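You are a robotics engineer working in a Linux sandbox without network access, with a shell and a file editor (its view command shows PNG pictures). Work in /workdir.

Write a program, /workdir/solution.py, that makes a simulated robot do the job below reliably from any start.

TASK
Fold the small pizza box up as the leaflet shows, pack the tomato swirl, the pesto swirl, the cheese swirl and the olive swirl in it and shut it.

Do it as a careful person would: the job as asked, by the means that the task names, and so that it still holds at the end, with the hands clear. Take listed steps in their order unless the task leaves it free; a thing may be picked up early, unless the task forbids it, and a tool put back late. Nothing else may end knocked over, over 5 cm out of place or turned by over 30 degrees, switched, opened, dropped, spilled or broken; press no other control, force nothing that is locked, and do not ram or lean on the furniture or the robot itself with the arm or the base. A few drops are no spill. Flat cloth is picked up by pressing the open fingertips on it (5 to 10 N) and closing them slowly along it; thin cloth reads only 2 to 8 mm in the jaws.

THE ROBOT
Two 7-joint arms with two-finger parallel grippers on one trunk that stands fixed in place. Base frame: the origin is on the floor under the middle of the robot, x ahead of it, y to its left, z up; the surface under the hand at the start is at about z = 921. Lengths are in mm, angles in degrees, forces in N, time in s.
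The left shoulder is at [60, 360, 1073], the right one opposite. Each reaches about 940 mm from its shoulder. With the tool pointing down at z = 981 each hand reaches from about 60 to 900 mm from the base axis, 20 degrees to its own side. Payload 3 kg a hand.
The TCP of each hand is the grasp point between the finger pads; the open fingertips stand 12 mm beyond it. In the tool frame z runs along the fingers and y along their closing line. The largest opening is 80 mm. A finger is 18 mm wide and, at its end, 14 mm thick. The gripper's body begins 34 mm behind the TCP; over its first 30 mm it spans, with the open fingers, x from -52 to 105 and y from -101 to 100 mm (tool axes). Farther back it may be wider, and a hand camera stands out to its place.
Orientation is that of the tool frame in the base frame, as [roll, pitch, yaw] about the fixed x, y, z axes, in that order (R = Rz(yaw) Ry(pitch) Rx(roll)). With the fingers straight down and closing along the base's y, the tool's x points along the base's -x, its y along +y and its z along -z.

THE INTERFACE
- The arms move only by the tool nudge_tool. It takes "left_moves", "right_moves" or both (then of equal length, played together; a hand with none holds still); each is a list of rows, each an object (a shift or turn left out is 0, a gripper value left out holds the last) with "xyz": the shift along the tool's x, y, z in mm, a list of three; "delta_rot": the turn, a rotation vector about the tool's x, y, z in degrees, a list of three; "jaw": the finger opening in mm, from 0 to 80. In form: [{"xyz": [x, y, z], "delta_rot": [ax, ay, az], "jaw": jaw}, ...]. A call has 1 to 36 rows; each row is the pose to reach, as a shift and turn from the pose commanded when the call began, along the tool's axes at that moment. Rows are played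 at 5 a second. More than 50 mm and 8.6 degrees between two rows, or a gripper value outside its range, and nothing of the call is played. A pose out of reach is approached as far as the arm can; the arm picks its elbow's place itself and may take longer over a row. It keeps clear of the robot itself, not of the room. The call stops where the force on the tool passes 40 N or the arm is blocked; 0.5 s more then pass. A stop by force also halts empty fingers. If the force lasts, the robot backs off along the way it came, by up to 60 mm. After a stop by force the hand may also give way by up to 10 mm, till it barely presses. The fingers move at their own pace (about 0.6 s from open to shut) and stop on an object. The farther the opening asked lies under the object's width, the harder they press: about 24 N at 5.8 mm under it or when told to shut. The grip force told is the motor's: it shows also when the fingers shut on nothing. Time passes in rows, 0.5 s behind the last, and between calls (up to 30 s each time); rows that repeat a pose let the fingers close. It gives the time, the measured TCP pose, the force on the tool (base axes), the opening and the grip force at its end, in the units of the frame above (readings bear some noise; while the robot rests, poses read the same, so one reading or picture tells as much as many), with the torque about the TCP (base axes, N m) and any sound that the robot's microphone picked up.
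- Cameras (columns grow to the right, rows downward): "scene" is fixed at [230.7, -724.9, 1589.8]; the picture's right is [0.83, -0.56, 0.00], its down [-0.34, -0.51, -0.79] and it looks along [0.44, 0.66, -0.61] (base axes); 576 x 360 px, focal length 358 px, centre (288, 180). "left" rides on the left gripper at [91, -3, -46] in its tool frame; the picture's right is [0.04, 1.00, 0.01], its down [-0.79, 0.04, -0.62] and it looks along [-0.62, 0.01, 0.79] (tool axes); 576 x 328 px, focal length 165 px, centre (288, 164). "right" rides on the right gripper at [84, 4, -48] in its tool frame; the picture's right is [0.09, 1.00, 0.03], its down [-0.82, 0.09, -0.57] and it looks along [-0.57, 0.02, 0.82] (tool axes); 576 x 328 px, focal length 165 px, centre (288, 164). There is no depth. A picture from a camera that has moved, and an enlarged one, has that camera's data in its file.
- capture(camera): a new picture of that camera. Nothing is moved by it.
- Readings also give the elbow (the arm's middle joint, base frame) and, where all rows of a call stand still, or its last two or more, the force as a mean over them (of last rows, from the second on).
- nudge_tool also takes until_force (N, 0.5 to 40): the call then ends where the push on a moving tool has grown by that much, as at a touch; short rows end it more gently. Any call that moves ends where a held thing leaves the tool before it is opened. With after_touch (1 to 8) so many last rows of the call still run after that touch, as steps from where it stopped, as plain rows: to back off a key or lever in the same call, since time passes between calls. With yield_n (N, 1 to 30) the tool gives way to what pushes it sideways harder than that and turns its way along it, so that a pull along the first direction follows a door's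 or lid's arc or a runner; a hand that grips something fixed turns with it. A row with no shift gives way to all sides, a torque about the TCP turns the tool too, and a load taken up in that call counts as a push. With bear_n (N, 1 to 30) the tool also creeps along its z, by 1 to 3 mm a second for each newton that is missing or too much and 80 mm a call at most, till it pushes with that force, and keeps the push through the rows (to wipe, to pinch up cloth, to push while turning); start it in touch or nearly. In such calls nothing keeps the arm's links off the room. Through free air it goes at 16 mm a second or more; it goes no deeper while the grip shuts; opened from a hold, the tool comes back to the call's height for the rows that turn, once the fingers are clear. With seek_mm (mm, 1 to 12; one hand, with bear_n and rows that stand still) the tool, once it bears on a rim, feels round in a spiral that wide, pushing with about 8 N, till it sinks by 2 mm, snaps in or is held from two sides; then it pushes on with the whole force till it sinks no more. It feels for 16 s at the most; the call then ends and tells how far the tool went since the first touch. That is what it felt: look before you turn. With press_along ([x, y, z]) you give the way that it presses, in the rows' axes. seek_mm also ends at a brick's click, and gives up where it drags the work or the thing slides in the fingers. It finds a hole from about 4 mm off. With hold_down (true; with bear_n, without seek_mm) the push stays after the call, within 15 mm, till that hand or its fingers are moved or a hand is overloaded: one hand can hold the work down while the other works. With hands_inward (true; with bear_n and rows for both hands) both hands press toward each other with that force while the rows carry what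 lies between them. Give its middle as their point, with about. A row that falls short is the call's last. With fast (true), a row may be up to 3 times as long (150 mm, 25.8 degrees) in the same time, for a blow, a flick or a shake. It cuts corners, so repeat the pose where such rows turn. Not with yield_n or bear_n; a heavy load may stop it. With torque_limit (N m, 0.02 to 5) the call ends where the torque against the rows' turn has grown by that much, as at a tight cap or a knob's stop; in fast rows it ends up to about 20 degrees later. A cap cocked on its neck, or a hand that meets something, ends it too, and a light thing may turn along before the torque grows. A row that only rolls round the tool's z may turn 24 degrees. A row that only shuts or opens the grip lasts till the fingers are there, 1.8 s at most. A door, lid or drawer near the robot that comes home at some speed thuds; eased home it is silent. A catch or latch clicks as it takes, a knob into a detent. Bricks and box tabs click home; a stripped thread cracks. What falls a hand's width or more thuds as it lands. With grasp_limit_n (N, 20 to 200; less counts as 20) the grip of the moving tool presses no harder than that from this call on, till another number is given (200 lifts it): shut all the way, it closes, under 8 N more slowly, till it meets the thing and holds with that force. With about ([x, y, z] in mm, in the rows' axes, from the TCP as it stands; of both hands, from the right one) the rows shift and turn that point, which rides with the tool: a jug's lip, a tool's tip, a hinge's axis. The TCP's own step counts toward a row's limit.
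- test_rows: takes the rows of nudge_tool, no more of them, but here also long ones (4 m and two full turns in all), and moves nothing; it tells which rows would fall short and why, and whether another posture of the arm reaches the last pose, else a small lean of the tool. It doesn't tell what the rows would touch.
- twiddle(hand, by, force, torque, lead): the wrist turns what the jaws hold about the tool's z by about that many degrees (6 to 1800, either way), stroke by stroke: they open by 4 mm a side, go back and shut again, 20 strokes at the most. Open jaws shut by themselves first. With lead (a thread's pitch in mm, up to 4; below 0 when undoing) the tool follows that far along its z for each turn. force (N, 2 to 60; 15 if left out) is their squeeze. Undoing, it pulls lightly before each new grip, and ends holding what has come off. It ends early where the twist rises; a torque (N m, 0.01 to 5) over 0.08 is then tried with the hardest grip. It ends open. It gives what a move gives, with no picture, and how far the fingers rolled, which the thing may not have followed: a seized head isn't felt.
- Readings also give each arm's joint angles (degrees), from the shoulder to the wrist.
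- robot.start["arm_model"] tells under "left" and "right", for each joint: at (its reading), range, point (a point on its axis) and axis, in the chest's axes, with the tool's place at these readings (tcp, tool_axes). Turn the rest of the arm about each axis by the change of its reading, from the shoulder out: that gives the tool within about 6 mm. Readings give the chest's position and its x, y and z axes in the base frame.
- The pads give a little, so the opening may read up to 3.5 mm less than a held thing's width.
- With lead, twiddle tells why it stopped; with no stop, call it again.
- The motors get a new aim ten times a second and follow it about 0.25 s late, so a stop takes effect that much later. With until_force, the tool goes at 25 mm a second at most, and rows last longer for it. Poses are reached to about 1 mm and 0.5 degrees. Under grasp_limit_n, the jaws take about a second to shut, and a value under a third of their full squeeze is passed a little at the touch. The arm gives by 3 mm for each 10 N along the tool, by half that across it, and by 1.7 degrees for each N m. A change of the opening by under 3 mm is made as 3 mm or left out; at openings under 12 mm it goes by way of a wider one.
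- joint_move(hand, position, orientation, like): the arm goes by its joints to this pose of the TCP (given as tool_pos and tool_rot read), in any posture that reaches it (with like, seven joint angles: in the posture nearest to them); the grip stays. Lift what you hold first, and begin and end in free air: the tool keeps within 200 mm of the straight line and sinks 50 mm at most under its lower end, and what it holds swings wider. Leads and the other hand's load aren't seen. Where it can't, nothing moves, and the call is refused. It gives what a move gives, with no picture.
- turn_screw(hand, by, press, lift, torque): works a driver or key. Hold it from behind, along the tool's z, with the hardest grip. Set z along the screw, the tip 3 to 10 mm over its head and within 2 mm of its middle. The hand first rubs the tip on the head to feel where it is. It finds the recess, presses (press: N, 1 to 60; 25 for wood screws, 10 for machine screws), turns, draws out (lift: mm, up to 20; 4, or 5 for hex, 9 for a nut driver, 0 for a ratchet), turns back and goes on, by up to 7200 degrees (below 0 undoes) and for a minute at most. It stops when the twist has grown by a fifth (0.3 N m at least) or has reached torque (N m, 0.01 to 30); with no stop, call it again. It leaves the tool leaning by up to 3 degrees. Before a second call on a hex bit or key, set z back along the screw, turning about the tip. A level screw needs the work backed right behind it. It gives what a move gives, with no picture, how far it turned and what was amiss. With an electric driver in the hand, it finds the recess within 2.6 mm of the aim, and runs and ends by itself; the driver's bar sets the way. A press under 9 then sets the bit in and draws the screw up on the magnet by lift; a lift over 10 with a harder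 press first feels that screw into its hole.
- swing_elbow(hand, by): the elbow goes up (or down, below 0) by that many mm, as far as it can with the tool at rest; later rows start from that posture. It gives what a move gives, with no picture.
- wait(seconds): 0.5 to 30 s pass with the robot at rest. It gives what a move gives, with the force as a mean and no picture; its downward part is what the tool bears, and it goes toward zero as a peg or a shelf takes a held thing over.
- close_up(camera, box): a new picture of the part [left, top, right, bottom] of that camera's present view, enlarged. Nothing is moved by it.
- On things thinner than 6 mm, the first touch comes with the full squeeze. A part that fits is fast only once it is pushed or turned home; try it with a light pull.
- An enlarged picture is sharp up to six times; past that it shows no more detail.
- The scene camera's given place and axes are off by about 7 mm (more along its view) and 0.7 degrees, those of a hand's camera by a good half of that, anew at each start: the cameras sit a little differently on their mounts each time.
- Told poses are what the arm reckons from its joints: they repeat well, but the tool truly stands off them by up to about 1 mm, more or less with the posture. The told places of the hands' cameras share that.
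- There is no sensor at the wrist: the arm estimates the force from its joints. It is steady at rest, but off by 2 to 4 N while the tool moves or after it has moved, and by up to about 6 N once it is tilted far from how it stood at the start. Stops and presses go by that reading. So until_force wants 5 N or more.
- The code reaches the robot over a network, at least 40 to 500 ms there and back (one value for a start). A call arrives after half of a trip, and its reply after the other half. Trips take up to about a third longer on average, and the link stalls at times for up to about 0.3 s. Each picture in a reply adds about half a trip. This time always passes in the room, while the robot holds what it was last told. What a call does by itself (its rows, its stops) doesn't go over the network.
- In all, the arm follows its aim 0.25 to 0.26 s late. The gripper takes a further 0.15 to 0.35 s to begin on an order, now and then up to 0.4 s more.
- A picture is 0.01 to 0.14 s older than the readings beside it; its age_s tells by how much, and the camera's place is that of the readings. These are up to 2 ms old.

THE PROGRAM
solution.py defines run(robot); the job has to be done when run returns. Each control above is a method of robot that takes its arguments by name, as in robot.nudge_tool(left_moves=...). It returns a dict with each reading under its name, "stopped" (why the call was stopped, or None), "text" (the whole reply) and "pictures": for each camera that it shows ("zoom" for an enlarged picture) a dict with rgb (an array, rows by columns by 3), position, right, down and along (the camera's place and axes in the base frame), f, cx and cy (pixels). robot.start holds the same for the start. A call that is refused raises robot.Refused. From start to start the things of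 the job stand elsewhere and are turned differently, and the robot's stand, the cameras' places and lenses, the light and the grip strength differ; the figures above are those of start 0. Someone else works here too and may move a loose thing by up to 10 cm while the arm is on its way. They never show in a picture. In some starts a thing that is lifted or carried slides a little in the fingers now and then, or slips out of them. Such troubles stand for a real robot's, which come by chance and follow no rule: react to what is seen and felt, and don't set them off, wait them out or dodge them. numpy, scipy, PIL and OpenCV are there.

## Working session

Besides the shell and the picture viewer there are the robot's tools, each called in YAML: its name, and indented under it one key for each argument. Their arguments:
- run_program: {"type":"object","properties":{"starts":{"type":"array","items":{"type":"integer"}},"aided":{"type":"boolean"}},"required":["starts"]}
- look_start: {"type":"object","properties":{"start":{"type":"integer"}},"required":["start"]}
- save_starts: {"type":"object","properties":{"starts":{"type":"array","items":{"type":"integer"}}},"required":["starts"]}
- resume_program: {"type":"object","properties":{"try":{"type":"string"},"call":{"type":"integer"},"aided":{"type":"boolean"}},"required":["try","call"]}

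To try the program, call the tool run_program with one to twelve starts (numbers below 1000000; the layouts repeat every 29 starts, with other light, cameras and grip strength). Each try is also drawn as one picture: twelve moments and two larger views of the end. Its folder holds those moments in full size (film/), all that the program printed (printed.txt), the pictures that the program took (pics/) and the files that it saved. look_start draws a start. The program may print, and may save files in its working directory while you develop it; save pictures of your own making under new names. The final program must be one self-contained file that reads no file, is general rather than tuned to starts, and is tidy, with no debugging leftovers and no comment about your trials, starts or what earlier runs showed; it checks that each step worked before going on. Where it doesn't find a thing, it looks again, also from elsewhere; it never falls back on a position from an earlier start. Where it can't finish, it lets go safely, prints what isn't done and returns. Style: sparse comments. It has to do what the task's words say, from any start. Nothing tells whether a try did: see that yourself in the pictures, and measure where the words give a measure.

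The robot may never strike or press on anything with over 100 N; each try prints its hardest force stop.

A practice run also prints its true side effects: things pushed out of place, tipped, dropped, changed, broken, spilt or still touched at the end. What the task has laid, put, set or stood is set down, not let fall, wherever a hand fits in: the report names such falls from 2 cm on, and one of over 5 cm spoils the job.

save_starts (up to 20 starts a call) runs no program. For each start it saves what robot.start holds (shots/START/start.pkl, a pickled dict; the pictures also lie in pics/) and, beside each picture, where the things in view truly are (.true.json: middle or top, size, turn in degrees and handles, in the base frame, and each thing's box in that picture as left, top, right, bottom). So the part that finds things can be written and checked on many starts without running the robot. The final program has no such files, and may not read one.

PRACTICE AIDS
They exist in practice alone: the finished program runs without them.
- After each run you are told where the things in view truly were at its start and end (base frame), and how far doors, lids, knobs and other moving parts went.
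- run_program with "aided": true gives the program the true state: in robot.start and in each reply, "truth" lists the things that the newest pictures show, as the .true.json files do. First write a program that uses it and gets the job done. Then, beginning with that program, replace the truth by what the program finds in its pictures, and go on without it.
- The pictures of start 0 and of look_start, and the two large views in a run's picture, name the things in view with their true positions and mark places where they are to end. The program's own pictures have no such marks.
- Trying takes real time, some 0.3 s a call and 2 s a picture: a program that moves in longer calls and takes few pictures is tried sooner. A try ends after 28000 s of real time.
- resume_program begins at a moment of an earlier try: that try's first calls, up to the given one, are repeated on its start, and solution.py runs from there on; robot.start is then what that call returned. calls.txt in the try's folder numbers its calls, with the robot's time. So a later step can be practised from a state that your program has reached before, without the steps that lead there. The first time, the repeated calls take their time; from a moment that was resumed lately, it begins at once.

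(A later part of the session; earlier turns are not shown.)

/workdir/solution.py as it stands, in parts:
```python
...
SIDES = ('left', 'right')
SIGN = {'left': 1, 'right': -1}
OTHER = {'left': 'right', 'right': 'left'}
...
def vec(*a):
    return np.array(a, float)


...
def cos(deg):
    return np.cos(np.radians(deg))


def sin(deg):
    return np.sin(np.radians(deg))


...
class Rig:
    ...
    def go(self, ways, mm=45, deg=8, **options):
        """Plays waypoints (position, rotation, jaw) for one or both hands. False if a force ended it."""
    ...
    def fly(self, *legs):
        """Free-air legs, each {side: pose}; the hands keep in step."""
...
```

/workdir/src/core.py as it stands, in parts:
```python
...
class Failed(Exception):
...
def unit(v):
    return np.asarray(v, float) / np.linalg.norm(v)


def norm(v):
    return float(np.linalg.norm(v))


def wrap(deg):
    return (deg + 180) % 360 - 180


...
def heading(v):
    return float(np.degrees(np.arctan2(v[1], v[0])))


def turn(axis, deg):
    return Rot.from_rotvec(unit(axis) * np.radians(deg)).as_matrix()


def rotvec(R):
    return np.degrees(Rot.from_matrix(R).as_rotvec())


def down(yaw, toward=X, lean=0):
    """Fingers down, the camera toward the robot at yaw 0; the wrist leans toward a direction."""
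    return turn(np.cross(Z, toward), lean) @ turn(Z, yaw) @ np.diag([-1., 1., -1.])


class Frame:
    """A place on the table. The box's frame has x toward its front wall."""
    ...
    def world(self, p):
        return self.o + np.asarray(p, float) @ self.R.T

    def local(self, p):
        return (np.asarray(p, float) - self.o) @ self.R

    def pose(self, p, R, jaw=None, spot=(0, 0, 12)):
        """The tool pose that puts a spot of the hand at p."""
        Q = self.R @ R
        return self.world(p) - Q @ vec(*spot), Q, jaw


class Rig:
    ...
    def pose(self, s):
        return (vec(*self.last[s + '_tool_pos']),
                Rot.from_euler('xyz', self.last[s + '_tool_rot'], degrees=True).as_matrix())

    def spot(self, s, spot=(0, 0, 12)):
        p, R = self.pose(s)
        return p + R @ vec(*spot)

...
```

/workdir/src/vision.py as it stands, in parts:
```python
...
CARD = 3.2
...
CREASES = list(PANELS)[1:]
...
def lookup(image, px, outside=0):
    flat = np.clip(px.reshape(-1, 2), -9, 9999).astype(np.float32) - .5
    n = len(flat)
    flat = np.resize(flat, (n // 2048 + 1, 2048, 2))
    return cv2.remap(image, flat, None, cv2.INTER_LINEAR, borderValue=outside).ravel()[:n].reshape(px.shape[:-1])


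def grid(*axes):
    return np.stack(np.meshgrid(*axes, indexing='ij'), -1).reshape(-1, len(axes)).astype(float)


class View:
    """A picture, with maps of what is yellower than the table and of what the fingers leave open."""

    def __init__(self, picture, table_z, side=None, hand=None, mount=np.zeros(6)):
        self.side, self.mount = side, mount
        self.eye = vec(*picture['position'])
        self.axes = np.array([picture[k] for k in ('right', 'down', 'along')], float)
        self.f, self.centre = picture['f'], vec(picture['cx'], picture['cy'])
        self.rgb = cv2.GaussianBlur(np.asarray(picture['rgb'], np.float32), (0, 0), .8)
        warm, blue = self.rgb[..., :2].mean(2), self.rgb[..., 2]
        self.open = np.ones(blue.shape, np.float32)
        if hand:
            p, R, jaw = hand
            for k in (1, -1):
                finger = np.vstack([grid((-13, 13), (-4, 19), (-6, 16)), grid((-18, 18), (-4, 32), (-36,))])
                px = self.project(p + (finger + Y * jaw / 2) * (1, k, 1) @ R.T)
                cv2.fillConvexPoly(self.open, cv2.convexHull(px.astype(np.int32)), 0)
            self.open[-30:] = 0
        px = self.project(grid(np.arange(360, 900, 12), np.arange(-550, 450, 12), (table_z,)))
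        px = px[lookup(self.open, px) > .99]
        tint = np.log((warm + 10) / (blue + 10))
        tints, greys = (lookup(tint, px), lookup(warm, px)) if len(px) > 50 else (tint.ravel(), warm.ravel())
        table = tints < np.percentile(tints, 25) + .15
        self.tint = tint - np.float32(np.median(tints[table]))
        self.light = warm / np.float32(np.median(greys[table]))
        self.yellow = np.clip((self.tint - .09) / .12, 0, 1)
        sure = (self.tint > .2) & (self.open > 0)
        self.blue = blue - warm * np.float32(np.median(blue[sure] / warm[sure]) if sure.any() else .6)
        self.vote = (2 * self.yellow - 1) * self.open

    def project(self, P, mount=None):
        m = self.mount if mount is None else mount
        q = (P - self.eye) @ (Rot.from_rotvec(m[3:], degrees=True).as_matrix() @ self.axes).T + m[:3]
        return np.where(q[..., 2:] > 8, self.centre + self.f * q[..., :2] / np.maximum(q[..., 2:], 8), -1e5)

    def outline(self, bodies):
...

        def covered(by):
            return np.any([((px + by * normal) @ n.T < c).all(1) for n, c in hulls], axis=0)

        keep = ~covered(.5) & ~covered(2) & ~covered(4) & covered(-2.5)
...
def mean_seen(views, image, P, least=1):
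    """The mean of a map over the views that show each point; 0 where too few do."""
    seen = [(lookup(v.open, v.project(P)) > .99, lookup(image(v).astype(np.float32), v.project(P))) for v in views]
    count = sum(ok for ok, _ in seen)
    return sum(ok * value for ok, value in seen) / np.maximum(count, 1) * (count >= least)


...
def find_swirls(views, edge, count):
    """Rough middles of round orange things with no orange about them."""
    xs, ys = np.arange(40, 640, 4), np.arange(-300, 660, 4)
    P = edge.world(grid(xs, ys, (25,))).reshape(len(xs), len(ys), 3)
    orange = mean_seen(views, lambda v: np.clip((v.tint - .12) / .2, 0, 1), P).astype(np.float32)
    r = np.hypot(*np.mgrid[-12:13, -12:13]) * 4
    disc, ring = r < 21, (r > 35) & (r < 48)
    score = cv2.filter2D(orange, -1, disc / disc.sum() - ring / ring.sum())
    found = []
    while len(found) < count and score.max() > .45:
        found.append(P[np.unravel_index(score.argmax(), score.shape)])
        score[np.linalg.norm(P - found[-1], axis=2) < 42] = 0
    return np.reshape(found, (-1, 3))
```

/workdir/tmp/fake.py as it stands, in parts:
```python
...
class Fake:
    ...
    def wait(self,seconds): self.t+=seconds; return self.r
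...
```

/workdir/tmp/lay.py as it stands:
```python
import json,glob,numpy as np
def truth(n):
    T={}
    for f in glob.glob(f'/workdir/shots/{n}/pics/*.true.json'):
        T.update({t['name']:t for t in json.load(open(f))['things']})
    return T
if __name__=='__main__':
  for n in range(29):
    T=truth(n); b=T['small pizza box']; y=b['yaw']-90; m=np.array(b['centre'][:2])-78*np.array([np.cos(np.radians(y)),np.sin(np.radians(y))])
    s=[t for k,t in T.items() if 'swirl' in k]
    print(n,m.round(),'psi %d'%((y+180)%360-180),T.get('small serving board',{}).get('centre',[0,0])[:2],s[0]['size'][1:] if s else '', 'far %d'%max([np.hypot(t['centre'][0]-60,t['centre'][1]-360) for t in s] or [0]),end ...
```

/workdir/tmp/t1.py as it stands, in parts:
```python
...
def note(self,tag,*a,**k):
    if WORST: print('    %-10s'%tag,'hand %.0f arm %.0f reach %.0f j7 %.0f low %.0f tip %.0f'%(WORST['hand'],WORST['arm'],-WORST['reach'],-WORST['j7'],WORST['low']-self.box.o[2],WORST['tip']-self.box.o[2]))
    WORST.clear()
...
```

```bash
cd /workdir && python3 - <<'E'
s=open('src/vision.py').read()
s=s.replace("""    \"\"\"A picture, with maps of what is yellower than the table and of what the fingers leave open.\"\"\"

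    def __init__(self, picture, table_z, side=None, hand=None, mount=np.zeros(6)):""","""    \"\"\"A picture, with maps of what the fingers leave open and of what is yellower than the table.

    With beyond set to the card's tint, only pastry counts as yellow.
    \"\"\"

    def __init__(self, picture, table_z, side=None, hand=None, mount=np.zeros(6), beyond=0):""")
s=s.replace("""                px = self.project(p + (finger + Y * jaw / 2) * (1, k, 1) @ R.T)
                cv2.fillConvexPoly(self.open, cv2.convexHull(px.astype(np.int32)), 0)
""","""                self.hide(p + (finger + Y * jaw / 2) * (1, k, 1) @ R.T)
""")
s=s.replace("np.float32(np.median(tints[table]))","np.float32(np.median(tints[table]) + beyond)")
s=s.replace("""        self.vote = (2 * self.yellow - 1) * self.open

""","""
    @property
    def vote(self):
        return (2 * self.yellow - 1) * self.open

    def hide(self, body):
        cv2.fillConvexPoly(self.open, cv2.convexHull(self.project(body).astype(np.int32)), 0)

""")
s=s.replace("""    orange = mean_seen(views, lambda v: np.clip((v.tint - .12) / .2, 0, 1), P).astype(np.float32)""","""    orange = mean_seen(views, lambda v: v.yellow, P).astype(np.float32)""")
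s=s.replace("""        def covered(by):
            return np.any([((px + by * normal) @ n.T < c).all(1) for n, c in hulls], axis=0)
""","""        def covered(by):
            return sum((((px + by * normal) @ n.T < c).all(1) for n, c in hulls), np.zeros(len(px))) > 0
""")
s=s.replace("    flat = np.resize(flat, (n // 2048 + 1, 2048, 2))\n","    flat = np.pad(flat, ((0, 2048 - n % 2048), (0, 0))).reshape(-1, 2048, 2)\n")
open('src/vision.py','w').write(s)
E
cat > src/room.py <<'E'


def mirrored(*points):
    return np.array([(u, v * k) for u, v in points for k in (1, -1)], float)


RIM = mirrored((201, 0), (199, 81), (148, 130), (75, 137), (0, 137), (-75, 137), (-146, 130),
               (-200, 124), (-250, 124), (-292, 124), (-357, 66), (-357, 0))
TRAY_RIM = mirrored((93, 0), (93, 88), (0, 88), (-90, 88), (-150, 88), (-196, 124), (-252, 130),
                    (-292, 124), (-357, 66), (-365, 0))
PRESS_SPOTS = mirrored((174, 50), (116, 112), (60, 112), (0, 112), (-60, 112), (-116, 112),
                       (-215, 103), (-272, 103), (-336, 40))

# For each stage: the box's turn, its rim, what must lie on the table, and where each wrist has to go.
STAGES = {
    'tray': (-36, RIM, mirrored((0, 160), (-92, 87)),
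             [(135, 125), (110, 80), (0, 60)], [(255, -14), (0, -160), (-135, -125), (135, -125)]),
    'lid': (-45, TRAY_RIM, [(-378, -19), (-252, -145), (-232, -87)],
            [(-470, 12), (-390, 0), (-252, 150), (-50, 88), (-75, 12)], [(237, 0), (175, -87), (-252, -150)]),
    'pack': (-45, TRAY_RIM, mirrored((-200, 87)), mirrored((33, 33), (-33, 33)), [(0, -100)])}


def placed(places, points):
    """Points of the box's frame for each of many places (x, y, yaw)."""
    (u, v), (x, y, yaw) = np.transpose(points), places.T[:, :, None]
    return np.stack([x + u * cos(yaw) - v * sin(yaw), y + u * sin(yaw) + v * cos(yaw)], -1)


def distance(P, p):
    return np.linalg.norm(P[..., :2] - p[:2], axis=-1)


def short(of, values):
    return np.maximum(0, of - values).max(-1)


class Room:
    """Where on the table the box and the hands can go."""

    def __init__(self, edge, posts, board):
        self.edge, self.posts, self.board = edge, cKDTree(np.vstack([posts, (0, -2000)])), board

    def depth(self, P):
        return (P[..., :2] - self.edge.o[:2]) @ self.edge.R[:2, 0]

    def clearance(self, P):
        return np.min([distance(P, self.board) - 145, self.posts.query(P)[0] - 20, (580 - self.depth(P)) / 2,
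                       P[..., 0] - 20, *[distance(P, SHOULDER[s]) - 95 for s in SIDES]], axis=0)

    def ease(self, s, P):
        """By how much a hand there is within its reach and clear of what stands about."""
        d = distance(P, SHOULDER[s])
        return np.min([760 - d, d - 255, self.posts.query(P)[0] - 135, 520 - self.depth(P)], axis=0)

    def stage(self, name, near=None):
        yaw, rim, borne, *wrists = STAGES[name]
        places = grid(np.arange(340, 720, 10), np.arange(-380, 80, 10), np.arange(-9, 10, 3) + yaw)
        cost = short(30, self.clearance(placed(places, rim))) + 2 * short(20, self.depth(placed(places, borne)))
        for s, points in zip(SIDES, wrists):
            ease = self.ease(s, placed(places, points))
            cost += 3 * short(10, ease) + .1 * short(50, ease)
        cost += np.abs(places[:, 2] - yaw) + (.05 * np.abs(places[:, 1] + 90) if near is None
                                              else .3 * distance(places, near.o))
        x, y, yaw = places[cost.argmin()]
        return Frame((x, y, 0), yaw)

    def route(self, start, goal):
        """Places (x, y, yaw) through which the flat blank can slide."""
        shape = (31, 37, 36)
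        places = grid(260 + 20 * np.arange(31), 20 * np.arange(37) - 520, goal.yaw + 10 * np.arange(36))
        middles = places[:, :2].copy()
        places[:, :2] = placed(places, [(78, 0)])[:, 0]
        rim = placed(places, RIM)
        cost = (1 + short(35, self.clearance(rim)) ** 1.5 / 20 + short(0, self.depth(rim)) / 150
                + short(90, self.depth(middles)[:, None]) / 3
                + sum(short(60, self.ease(s, rim).max(1, keepdims=True) - 60) for s in SIDES) / 30)
        cells = np.indices(shape).reshape(3, -1)
        a, b, weights = [], [], []
        for step in grid(*[(-1, 0, 1)] * 3).astype(int)[14:]:
            to = cells + step[:, None]
            ok = ((to[:2] >= 0) & (to[:2] < np.array(shape)[:2, None])).all(0)
            a.append(np.flatnonzero(ok))
            b.append(np.ravel_multi_index(to[:, ok], shape, mode='wrap'))
            weights.append((cost[a[-1]] + cost[b[-1]]) * norm(step * (1, 1, 1.7)))
        graph = coo_matrix((np.concatenate(weights), (np.concatenate(a), np.concatenate(b))), (len(cost),) * 2)
        first, last = ((distance(middles, f.world((-78, 0, 0))) + 9 * np.abs(wrap(places[:, 2] - f.yaw))).argmin()
                       for f in (start, goal))
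        onward = dijkstra(graph, directed=False, indices=last, return_predecessors=True)[1]
        nodes = [first]
        while nodes[-1] != last:
            nodes.append(onward[nodes[-1]])
        way = np.vstack([(*start.o[:2], start.yaw), places[nodes[1:-1]], (*goal.o[:2], goal.yaw)])
        way[:, 2] = np.unwrap(way[:, 2], period=360)
        way[1:-1] = gaussian_filter1d(way, .8, axis=0, mode='nearest')[1:-1]
        return way

    def stroke(self, way):
        """The two spots to press on that carry the blank farthest along a route, and how far."""
        P = placed(way[:9], PRESS_SPOTS)
        left, right = ((self.ease(s, P) > 0) & (self.depth(P) > 25) for s in SIDES)
        apart = P[:, :, None] - P[:, None]
        span = np.linalg.norm(apart[0], axis=-1)
        good = left[:, :, None] & right[:, None] & (apart[..., 1] > 170) & (span > 200)
        count = np.cumprod(good, axis=0).sum(0)
        pair = np.unravel_index((count + np.minimum(span, 340) / 130 * (count > 1)).argmax(), span.shape)
        return PRESS_SPOTS[list(pair)], count[pair]
E
cat > src/hands.py <<'E'


HIGH = 140
TOE = (-9, 0, 12)


def ray(deg):
    return vec(cos(deg), 0, sin(deg))


def lid_point(a, reach, off=CARD / 2):
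    """A point of the lid when it has swung up by a degrees, the back wall first."""
    return (vec(-91.5, 0, CARD / 2) + 51.2 * ray(180 - min(90.5, .93 * a))
            + reach * ray(180 - a) + off * ray(270 - a))


class Hands:
    """The single moves of the folding, in the frame of the box."""

    def __init__(self, robot):
        self.robot = robot
        self.rig = Rig(robot)
        self.box = Frame((0, 0, 921), 0)
        self.angles = dict.fromkeys(CREASES, 0.)

    def lifted(self, s, z=HIGH, pose=None):
        p, *rest = pose or self.rig.cmd[s]
        return (p + Z * max(0, self.box.o[2] + z + 12 - p[2]), *rest)

    def travel(self, goals):
        """Up, apart, round, together and, slowly at the last, down."""
        g = self.rig
        up = {s: self.lifted(s) for s in SIDES}
        over = {**up, **{s: self.lifted(s, HIGH, goal) for s, goal in goals.items()}}
        middle = np.mean([over[s][0][1] for s in SIDES])

        def apart(poses):
            return {s: (within_reach(s, p + Y * SIGN[s] * max(0, 160 - SIGN[s] * (p[1] - middle))), *rest)
                    for s, (p, *rest) in poses.items()}

        turning = max(norm(rotvec(up[s][1].T @ over[s][1])) for s in SIDES) > 35
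        g.fly(up, *[apart(up), apart(over)] * turning, over, {s: self.lifted(s, 75, goals[s]) for s in goals})
        low = {s: [goal] for s, goal in goals.items() if goal[0][2] < self.box.o[2] + 87}
        if low:
            self.play(low, mm=11)

    def play(self, ways, **options):
        if not self.rig.go(ways, **options):
            raise Failed('a hand was stopped')

    def work(self, s, way, **options):
        self.play({s: way}, **options)

    def pressed(self, s, depth, brace=0):
        """The pose that presses the fingertips on the card; the arm's give makes about 2 N a millimetre."""
        p, R = self.rig.cmd[s]
        low = p[2] + 12 * R[2, 2] - np.abs(R[2, :2]) @ (9, 13.5)
        return p + Z * (self.box.o[2] + CARD - depth - low) + brace, R

    def hold(self, s, depth=9, brace=0):
        self.work(s, [self.pressed(s, depth), self.pressed(s, depth, brace)], mm=2)

    def pinch(self, *sides):
        g = self.rig
        self.play({s: [(*g.cmd[s], 0)] * 4 for s in sides})
        if not all(.8 < g.last[s + '_opening'] < 7 for s in sides):
            raise Failed('the card is not between the fingers')

    def let_go(self, *sides, jaw=None):
        g = self.rig
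        if jaw:
            g.go({s: [(*g.cmd[s], jaw)] * 3 for s in sides})
        for s in sides:
            g.cmd[s] = g.pose(s)
        g.fly({s: self.lifted(s) for s in sides})

    def presser(self, p, away, lean):
        return self.box.pose((*p, 9), down(heading(-away), away, lean), 0)

    def wall_grip(self, s, u, lean=15):
        R = turn(X, -SIGN[s]) @ down(90 + 90 * np.sign(u), X * np.sign(u), lean)
        return self.box.pose((u, 87 * SIGN[s], 33), R, np.interp(self.angles[s + ' side'], [65, 86], [70, 28]))

    def slide(self, way, spots):
        """Presses on the flat blank and slides it through a list of places."""
        g, b = self.rig, self.box
        line = unit((*(spots['left'] - spots['right']), 0)) if len(spots) == 2 else Y @ b.R
        self.travel({s: self.presser(p, line * SIGN[s], 6) for s, p in spots.items()})
        self.play({s: [self.pressed(s, 4)] for s in spots}, mm=2)
        frames = [Frame((x, y, b.o[2]), yaw) for x, y, yaw in way]
        self.play({s: [(f.world(b.local(g.cmd[s][0])), f.R @ b.R.T @ g.cmd[s][1]) for f in frames] for s in spots},
                  mm=15)
        self.note('slid')
        self.box = frames[-1]
        self.let_go(*spots)

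    def carry(self, s, goal):
        b = self.box
        self.travel({s: self.wall_grip(s, -50), OTHER[s]: self.aside(OTHER[s], b, goal)})
        self.pinch(s)
        p, R = self.rig.cmd[s]
        self.box = Frame((*goal.o[:2], b.o[2]), goal.yaw)
        self.work(s, [(self.box.world(b.local(p)), goal.R @ b.R.T @ R)], mm=15, deg=3)
        self.let_go(s, jaw=28)

    def aside(self, s, *places):
        y = SIGN[s] * max(SIGN[s] * f.o[1] + 330 for f in places)
        return within_reach(s, vec(places[0].o[0] - 130, y, self.box.o[2] + 230)), down(-45 * SIGN[s]), 80

    def pry(self, s, holder, hinge, out, length, yaw):
        """Lifts a flat flap off the table with a finger pad pressed on its edge."""
        g, b, top, jaw = self.rig, self.box, 32, 50
        x, y = (out @ down(yaw))[:2]
        toe = (-9 * np.sign(np.round(x, 3)), np.sign(y) * jaw / 2, 12)
        away = down(yaw)[:, 1] * np.sign(y)

        def at(r, z):
            return b.pose(hinge + out * r + Z * z, down(yaw, away, np.interp(z, [8, 25], [4.2, 9])), jaw, toe)

        def where():
            p = b.local(g.spot(s, toe)) - hinge
            return vec(p @ out, p[2])

        self.travel({s: at(length + 9, 9), OTHER[s]: holder})
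        self.hold(OTHER[s], 11, b.R @ out * 4)
        for bite in (7.5, 8.5, 9.5):
            self.work(s, [at(length + 9, 9), at(length + 7, 4)])
            self.work(s, [at(length + 5, -.5), at(length - 4, -.5), at(length - 4, -.5)], mm=2.5)
            edge, floor = where()
            self.note('bite', where())
            r = edge - bite
            self.work(s, [at(r, -.5)] * 2
                      + [at(r * cos(a), floor + r * sin(a)) for a in [*range(4, top, 4), *[top] * 10]])
            caught = norm(where() - (0, floor)) > r + 2.5
            self.note('top', where(), caught)
            self.work(s, [at(r * cos(a), floor + r * sin(a))
                          for a, r in ((top - 8, r + 1), (top - 16, r + 5), (12, length + 12))], mm=8)
            if caught:
                break
        self.let_go(*SIDES)

    def fold_over(self, s, holder, hinge, out, radius, now, over):
        """Pushes a raised flap over with the shut fingers and waits for the crease to set."""
        def at(a, r=radius):
            p = hinge + turn(np.cross(out, Z), a) @ (out * r - Z * CARD / 2) + Z * CARD / 2
            return self.box.pose(p, down(heading(-out), out, np.interp(a, [0, 90, 155, 178], [4, 20, 20, 0])), 0, TOE)

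        start = max(4, now - 30)
        self.travel({s: at(start, radius + 22), OTHER[s]: holder})
        self.hold(OTHER[s])
        self.work(s, [at(a) for a in np.linspace(start, over, int((over - start) / 7) + 1)], mm=10)
        self.robot.wait(seconds=5)
        self.note('over', over)
        self.work(s, [at(a) for a in np.linspace(over, 55, 8)] + [at(50, radius + 25)])
        self.let_go(*SIDES)

    def push_ear(self, s, end, now, over):
        """One hand holds the far side wall; a finger of the other pushes an ear round toward its own wall."""
        k = SIGN[s]

        def at(a):
            p = (vec(88.3 * end, 86.5 * k, 31) + 36 * vec(end * cos(a), -k * sin(a), 0)
                 + CARD / 2 * vec(end * sin(a), k * cos(a), 0))
            pad = k * p[1] + np.interp(a, [80, 100], [13.5, 0])
            jaw = 54 if a < 105 else np.interp(a, [105, 130], [106, 88.1]) - pad
            return self.box.pose((p[0] + 9 * end, k * (pad + jaw / 2), p[2]), down(90 + 90 * end), jaw)

        start = min(now - 28, 60)
        self.travel({OTHER[s]: self.wall_grip(OTHER[s], -55 * end), s: at(start)})
        self.pinch(OTHER[s])
        self.work(s, [at(a) for a in np.linspace(start, over, int((over - start) / 6))])
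        self.robot.wait(seconds=5)
        self.note('over', over, self.rig.last[s + '_opening'])
        self.work(s, [(*at(a)[:2], at(a - 14)[2]) for a in np.linspace(over, 68, 14)])
        self.let_go(*SIDES, jaw=54)

    def on_front(self, s, u, z, lean, jaw, y=0):
        """Fingers astride the front wall; y picks a spot of the hand toward the outer finger."""
        R = down(-90 * SIGN[s], X, lean)
        return self.box.pose((u, 14 * SIGN[s], z), R, jaw, (0, np.sign(R[0, 1]) * y, 12))

    def lift_front(self, s):
        """The tray is raised for a moment so that a pad gets a full hold on the far edge."""
        t = OTHER[s]
        self.travel({t: self.wall_grip(t, -58), s: self.on_front(s, 208, 9, 4.2, 50, 25)})
        self.pinch(t)
        p, R = self.rig.cmd[t]
        self.work(t, [(p + Z * 14, R)], mm=5)
        self.work(s, [self.on_front(s, u, z, 12, 50, 25) for u, z in ((206, 6), (204, 4), (192.5, 4))], mm=3)
        self.work(t, [(p, R)], mm=5)
        self.note('bite')
        way = [self.on_front(s, *front_point(a, min(4, a / 3), min(4, a / 3), np.interp(a, [30, 75], [43, 37])),
                             12, 50, 25) for a in [3, *range(6, 87, 4)]]
        self.work(s, way, mm=10)
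        self.robot.wait(seconds=3)
        self.note('lifted', look=True)
        self.work(s, way[:9:-3], mm=20)
        self.let_go(*SIDES, jaw=50)

    def roll_front(self, s):
        """Pushes the front wall upright, rolls the inner wall over the ears and squeezes the two together."""
        t = OTHER[s]
        first = min(42, self.angles['front'] - 3)
        self.travel({t: self.wall_grip(t, -58),
                     s: self.on_front(s, *(front_point(first, 0, 0, 44) + (22, 0)), 12, 45, -36)})
        self.pinch(t)
        self.work(s, [self.on_front(s, *front_point(*a, 44), lean, 45, -36) for *a, lean in (
            (first, 0, 0, 12), (55, 3, 3, 14), (70, 5, 5, 18), (90, 6, 6, 22), (92, 25, 9, 26), (91, 50, 10, 28))]
            + [self.on_front(s, *front_point(*a, 30.5), 28, 45, -22.5)
               for a in ((89, 62, 10), (86, 75, 12), (85, 85, 15))], mm=6)
        self.note('level', look=True)
        self.work(s, [self.on_front(s, u, z, lean, jaw, jaw / 2) for u, z, lean, jaw in (
            (95.5, 31, 22, 43), (94.5, 29, 14, 40), (94, 26, 6, 36), (93.5, 23, 0, 32),
            (94.5, 19, -3, 29), (95.5, 15, -6, 29)) for _ in range(3)])
        self.note('down', look=True)
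        self.work(s, [self.on_front(s, 94, 15, -5, 0, 10)] + [self.on_front(s, 93.3, 14, -3, 0, 4.8)] * 5)
        self.note('shut', self.rig.last[s + '_opening'], look=True)
        if self.rig.last[s + '_opening'] > 13:
            raise Failed('the inner wall did not go down')
        self.seat_tabs(s)

    def seat_tabs(self, s):
        """Leaning the pinch inward draws the inner wall down until its tabs click."""
        g = self.rig
        for z, leans in ((14, (2, -2, -7)), (30, (0, -7, -14)), (22, (3, -5, -12))):
            self.work(s, [self.on_front(s, 88.3, z, leans[0], 16)] * 4 + [self.on_front(s, 88.3, z, leans[0], 0)] * 5
                      + [self.on_front(s, 88.3, z - i, lean, 0) for i, lean in enumerate(leans)], deg=3)
            self.note('seat', g.clicks, g.last[s + '_opening'], look=True)
            if g.clicks >= 2:
                break
        self.work(s, [self.on_front(s, 88.3, z, 0, 64)] * 4)
        self.let_go(*SIDES, jaw=64)

    def press_front(self, s):
        """Presses the inner wall the last millimetre home."""
        def at(z):
            return self.box.pose((78, -14 * SIGN[s], z), down(180), 0)

        self.travel({s: at(62), OTHER[s]: self.wall_grip(OTHER[s], -58)})
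        self.pinch(OTHER[s])
        self.work(s, [at(45)] * 4, mm=2)
        self.note('press', look=True)
        self.let_go(*SIDES, jaw=28)

    def lift_lid(self, s):
        """Creases the back wall, lifting by the flap, while the other hand draws the tray within reach."""
        b, t = self.box, OTHER[s]
        grip = self.wall_grip(t, 25, 30)

        def shift(a):
            return -b.R[:, 0] * np.interp(a, [50, 100], [0, 140])

        def at(a, jaw=None):
            flap = np.interp(a, [0, 100], [self.angles['flap'] - 3, 30])
            p = (vec(-91.5, 30 * SIGN[s], CARD / 2) + np.interp(a, [0, 30], [224.3, 227.3]) * ray(180 - a)
                 + 24 * ray(180 - flap - a))
            return Frame(b.o + shift(a), b.yaw).pose(p, down(-90 * SIGN[s], -X, 88 - flap - a), jaw)

        def swing(angles):
            self.play({s: [at(a) for a in angles], t: [(grip[0] + shift(a), grip[1]) for a in angles]})

        self.travel({t: grip, s: at(0, 36)})
        self.pinch(*SIDES)
        swing(range(0, 101, 4))
        self.robot.wait(seconds=5)
        self.note('lifted', look=True)
        swing([*range(100, 50, -4), 50])
        self.work(s, [at(50, 50)] * 3)

    def on_lid(self, s, p, y=53.5):
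        R = down(-90 * SIGN[s], -X, 28)
        return self.box.pose(p + Y * 12 * SIGN[s], R, 80, (0, np.sign(R[0, 1]) * y, 12))

    def lower_lid(self, s):
        """Pushes the lid over from behind, a finger at the back wall, till the wings are in."""
        g, t = self.rig, OTHER[s]
        self.work(t, [(*g.cmd[t], 28)] * 5 + [self.wall_grip(t, 62, 33)], mm=20)
        self.pinch(t)
        self.work(s, [self.lifted(s, 240), self.on_lid(s, (-325, 0, 265)), self.on_lid(s, (-325, 0, 95))], mm=35)
        self.work(s, [self.on_lid(s, lid_point(a, 173) - 14 * ray(118)) for a in range(30, 61, 5)]
                  + [self.on_lid(s, lid_point(a, np.interp(a, [75, 92, 108, 125], [158, 140, 135, 86])))
                     for a in range(65, 138, 3)], mm=22)
        self.note('over', look=True)
        p, R = g.cmd[t]
        p_out = p - R[:, 2] * 45
        self.work(t, [(p, R, 28)] * 4 + [(p_out, R), (p_out + self.box.R @ vec(100, 0, 20), R)])
        self.work(s, [self.on_lid(s, lid_point(a, 86)) for a in (144, 152)]
                  + [self.on_lid(s, lid_point(a, 72.5), 40) for a in (156, 160)], mm=10)
        self.note('down', look=True)

    def tuck_flap(self, s):
        t = OTHER[s]

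        def at(p, lean=25):
            return self.box.pose(p, down(180, X, lean), 40, TOE)

        def tuck(a, flap, reach):
            return at(lid_point(a, 173.1, 0) + reach * ray(180 - a - flap) + CARD / 2 * ray(270 - a - flap))

        self.work(t, [at((150, 0, 125)), at((112, 0, 125)), tuck(160, 35, 37)], mm=25)
        self.work(t, [tuck(160, a, np.interp(a, [45, 120], [36, 24])) for a in range(45, 121, 15)], mm=4)
        self.note('tucked', look=True)
        self.play({s: [self.on_lid(s, lid_point(a, 72.5), 40) for a in range(160, 172)],
                   t: [tuck(a, 120, 24) for a in range(160, 172)]})
        self.work(t, [at((100, 0, 63)), at((100, 0, 105), 15), at((60, 0, 105), 10)], mm=15)
        self.work(t, [at((60, 0, 59), 10)], mm=4)
        self.note('press', look=True)
        self.robot.wait(seconds=6)
        self.let_go(*SIDES)


def front_point(wall, top, inner, reach):
    """(u, z) of a point on the inner wall's outer face, with the three front creases at these angles."""
    way = wall + top + inner
    return (vec(91.5, 0, CARD / 2) + 51 * ray(wall) + 7.1 * ray(wall + top)
            + reach * ray(way) + CARD / 2 * ray(way - 90))[::2]


def within_reach(s, p, most=760):
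    d = distance(p, SHOULDER[s])
    return p + (p - SHOULDER[s]) * (1, 1, 0) * (np.clip(d, 290, most) / d - 1)
E
python3 - <<'E'
import sys; sys.path.insert(0,'/workdir/tmp')
from lay import truth
print({t.get('tilt') for n in range(29) for k,t in truth(n).items() if 'swirl' in k})
E
```

```text
{0}
```

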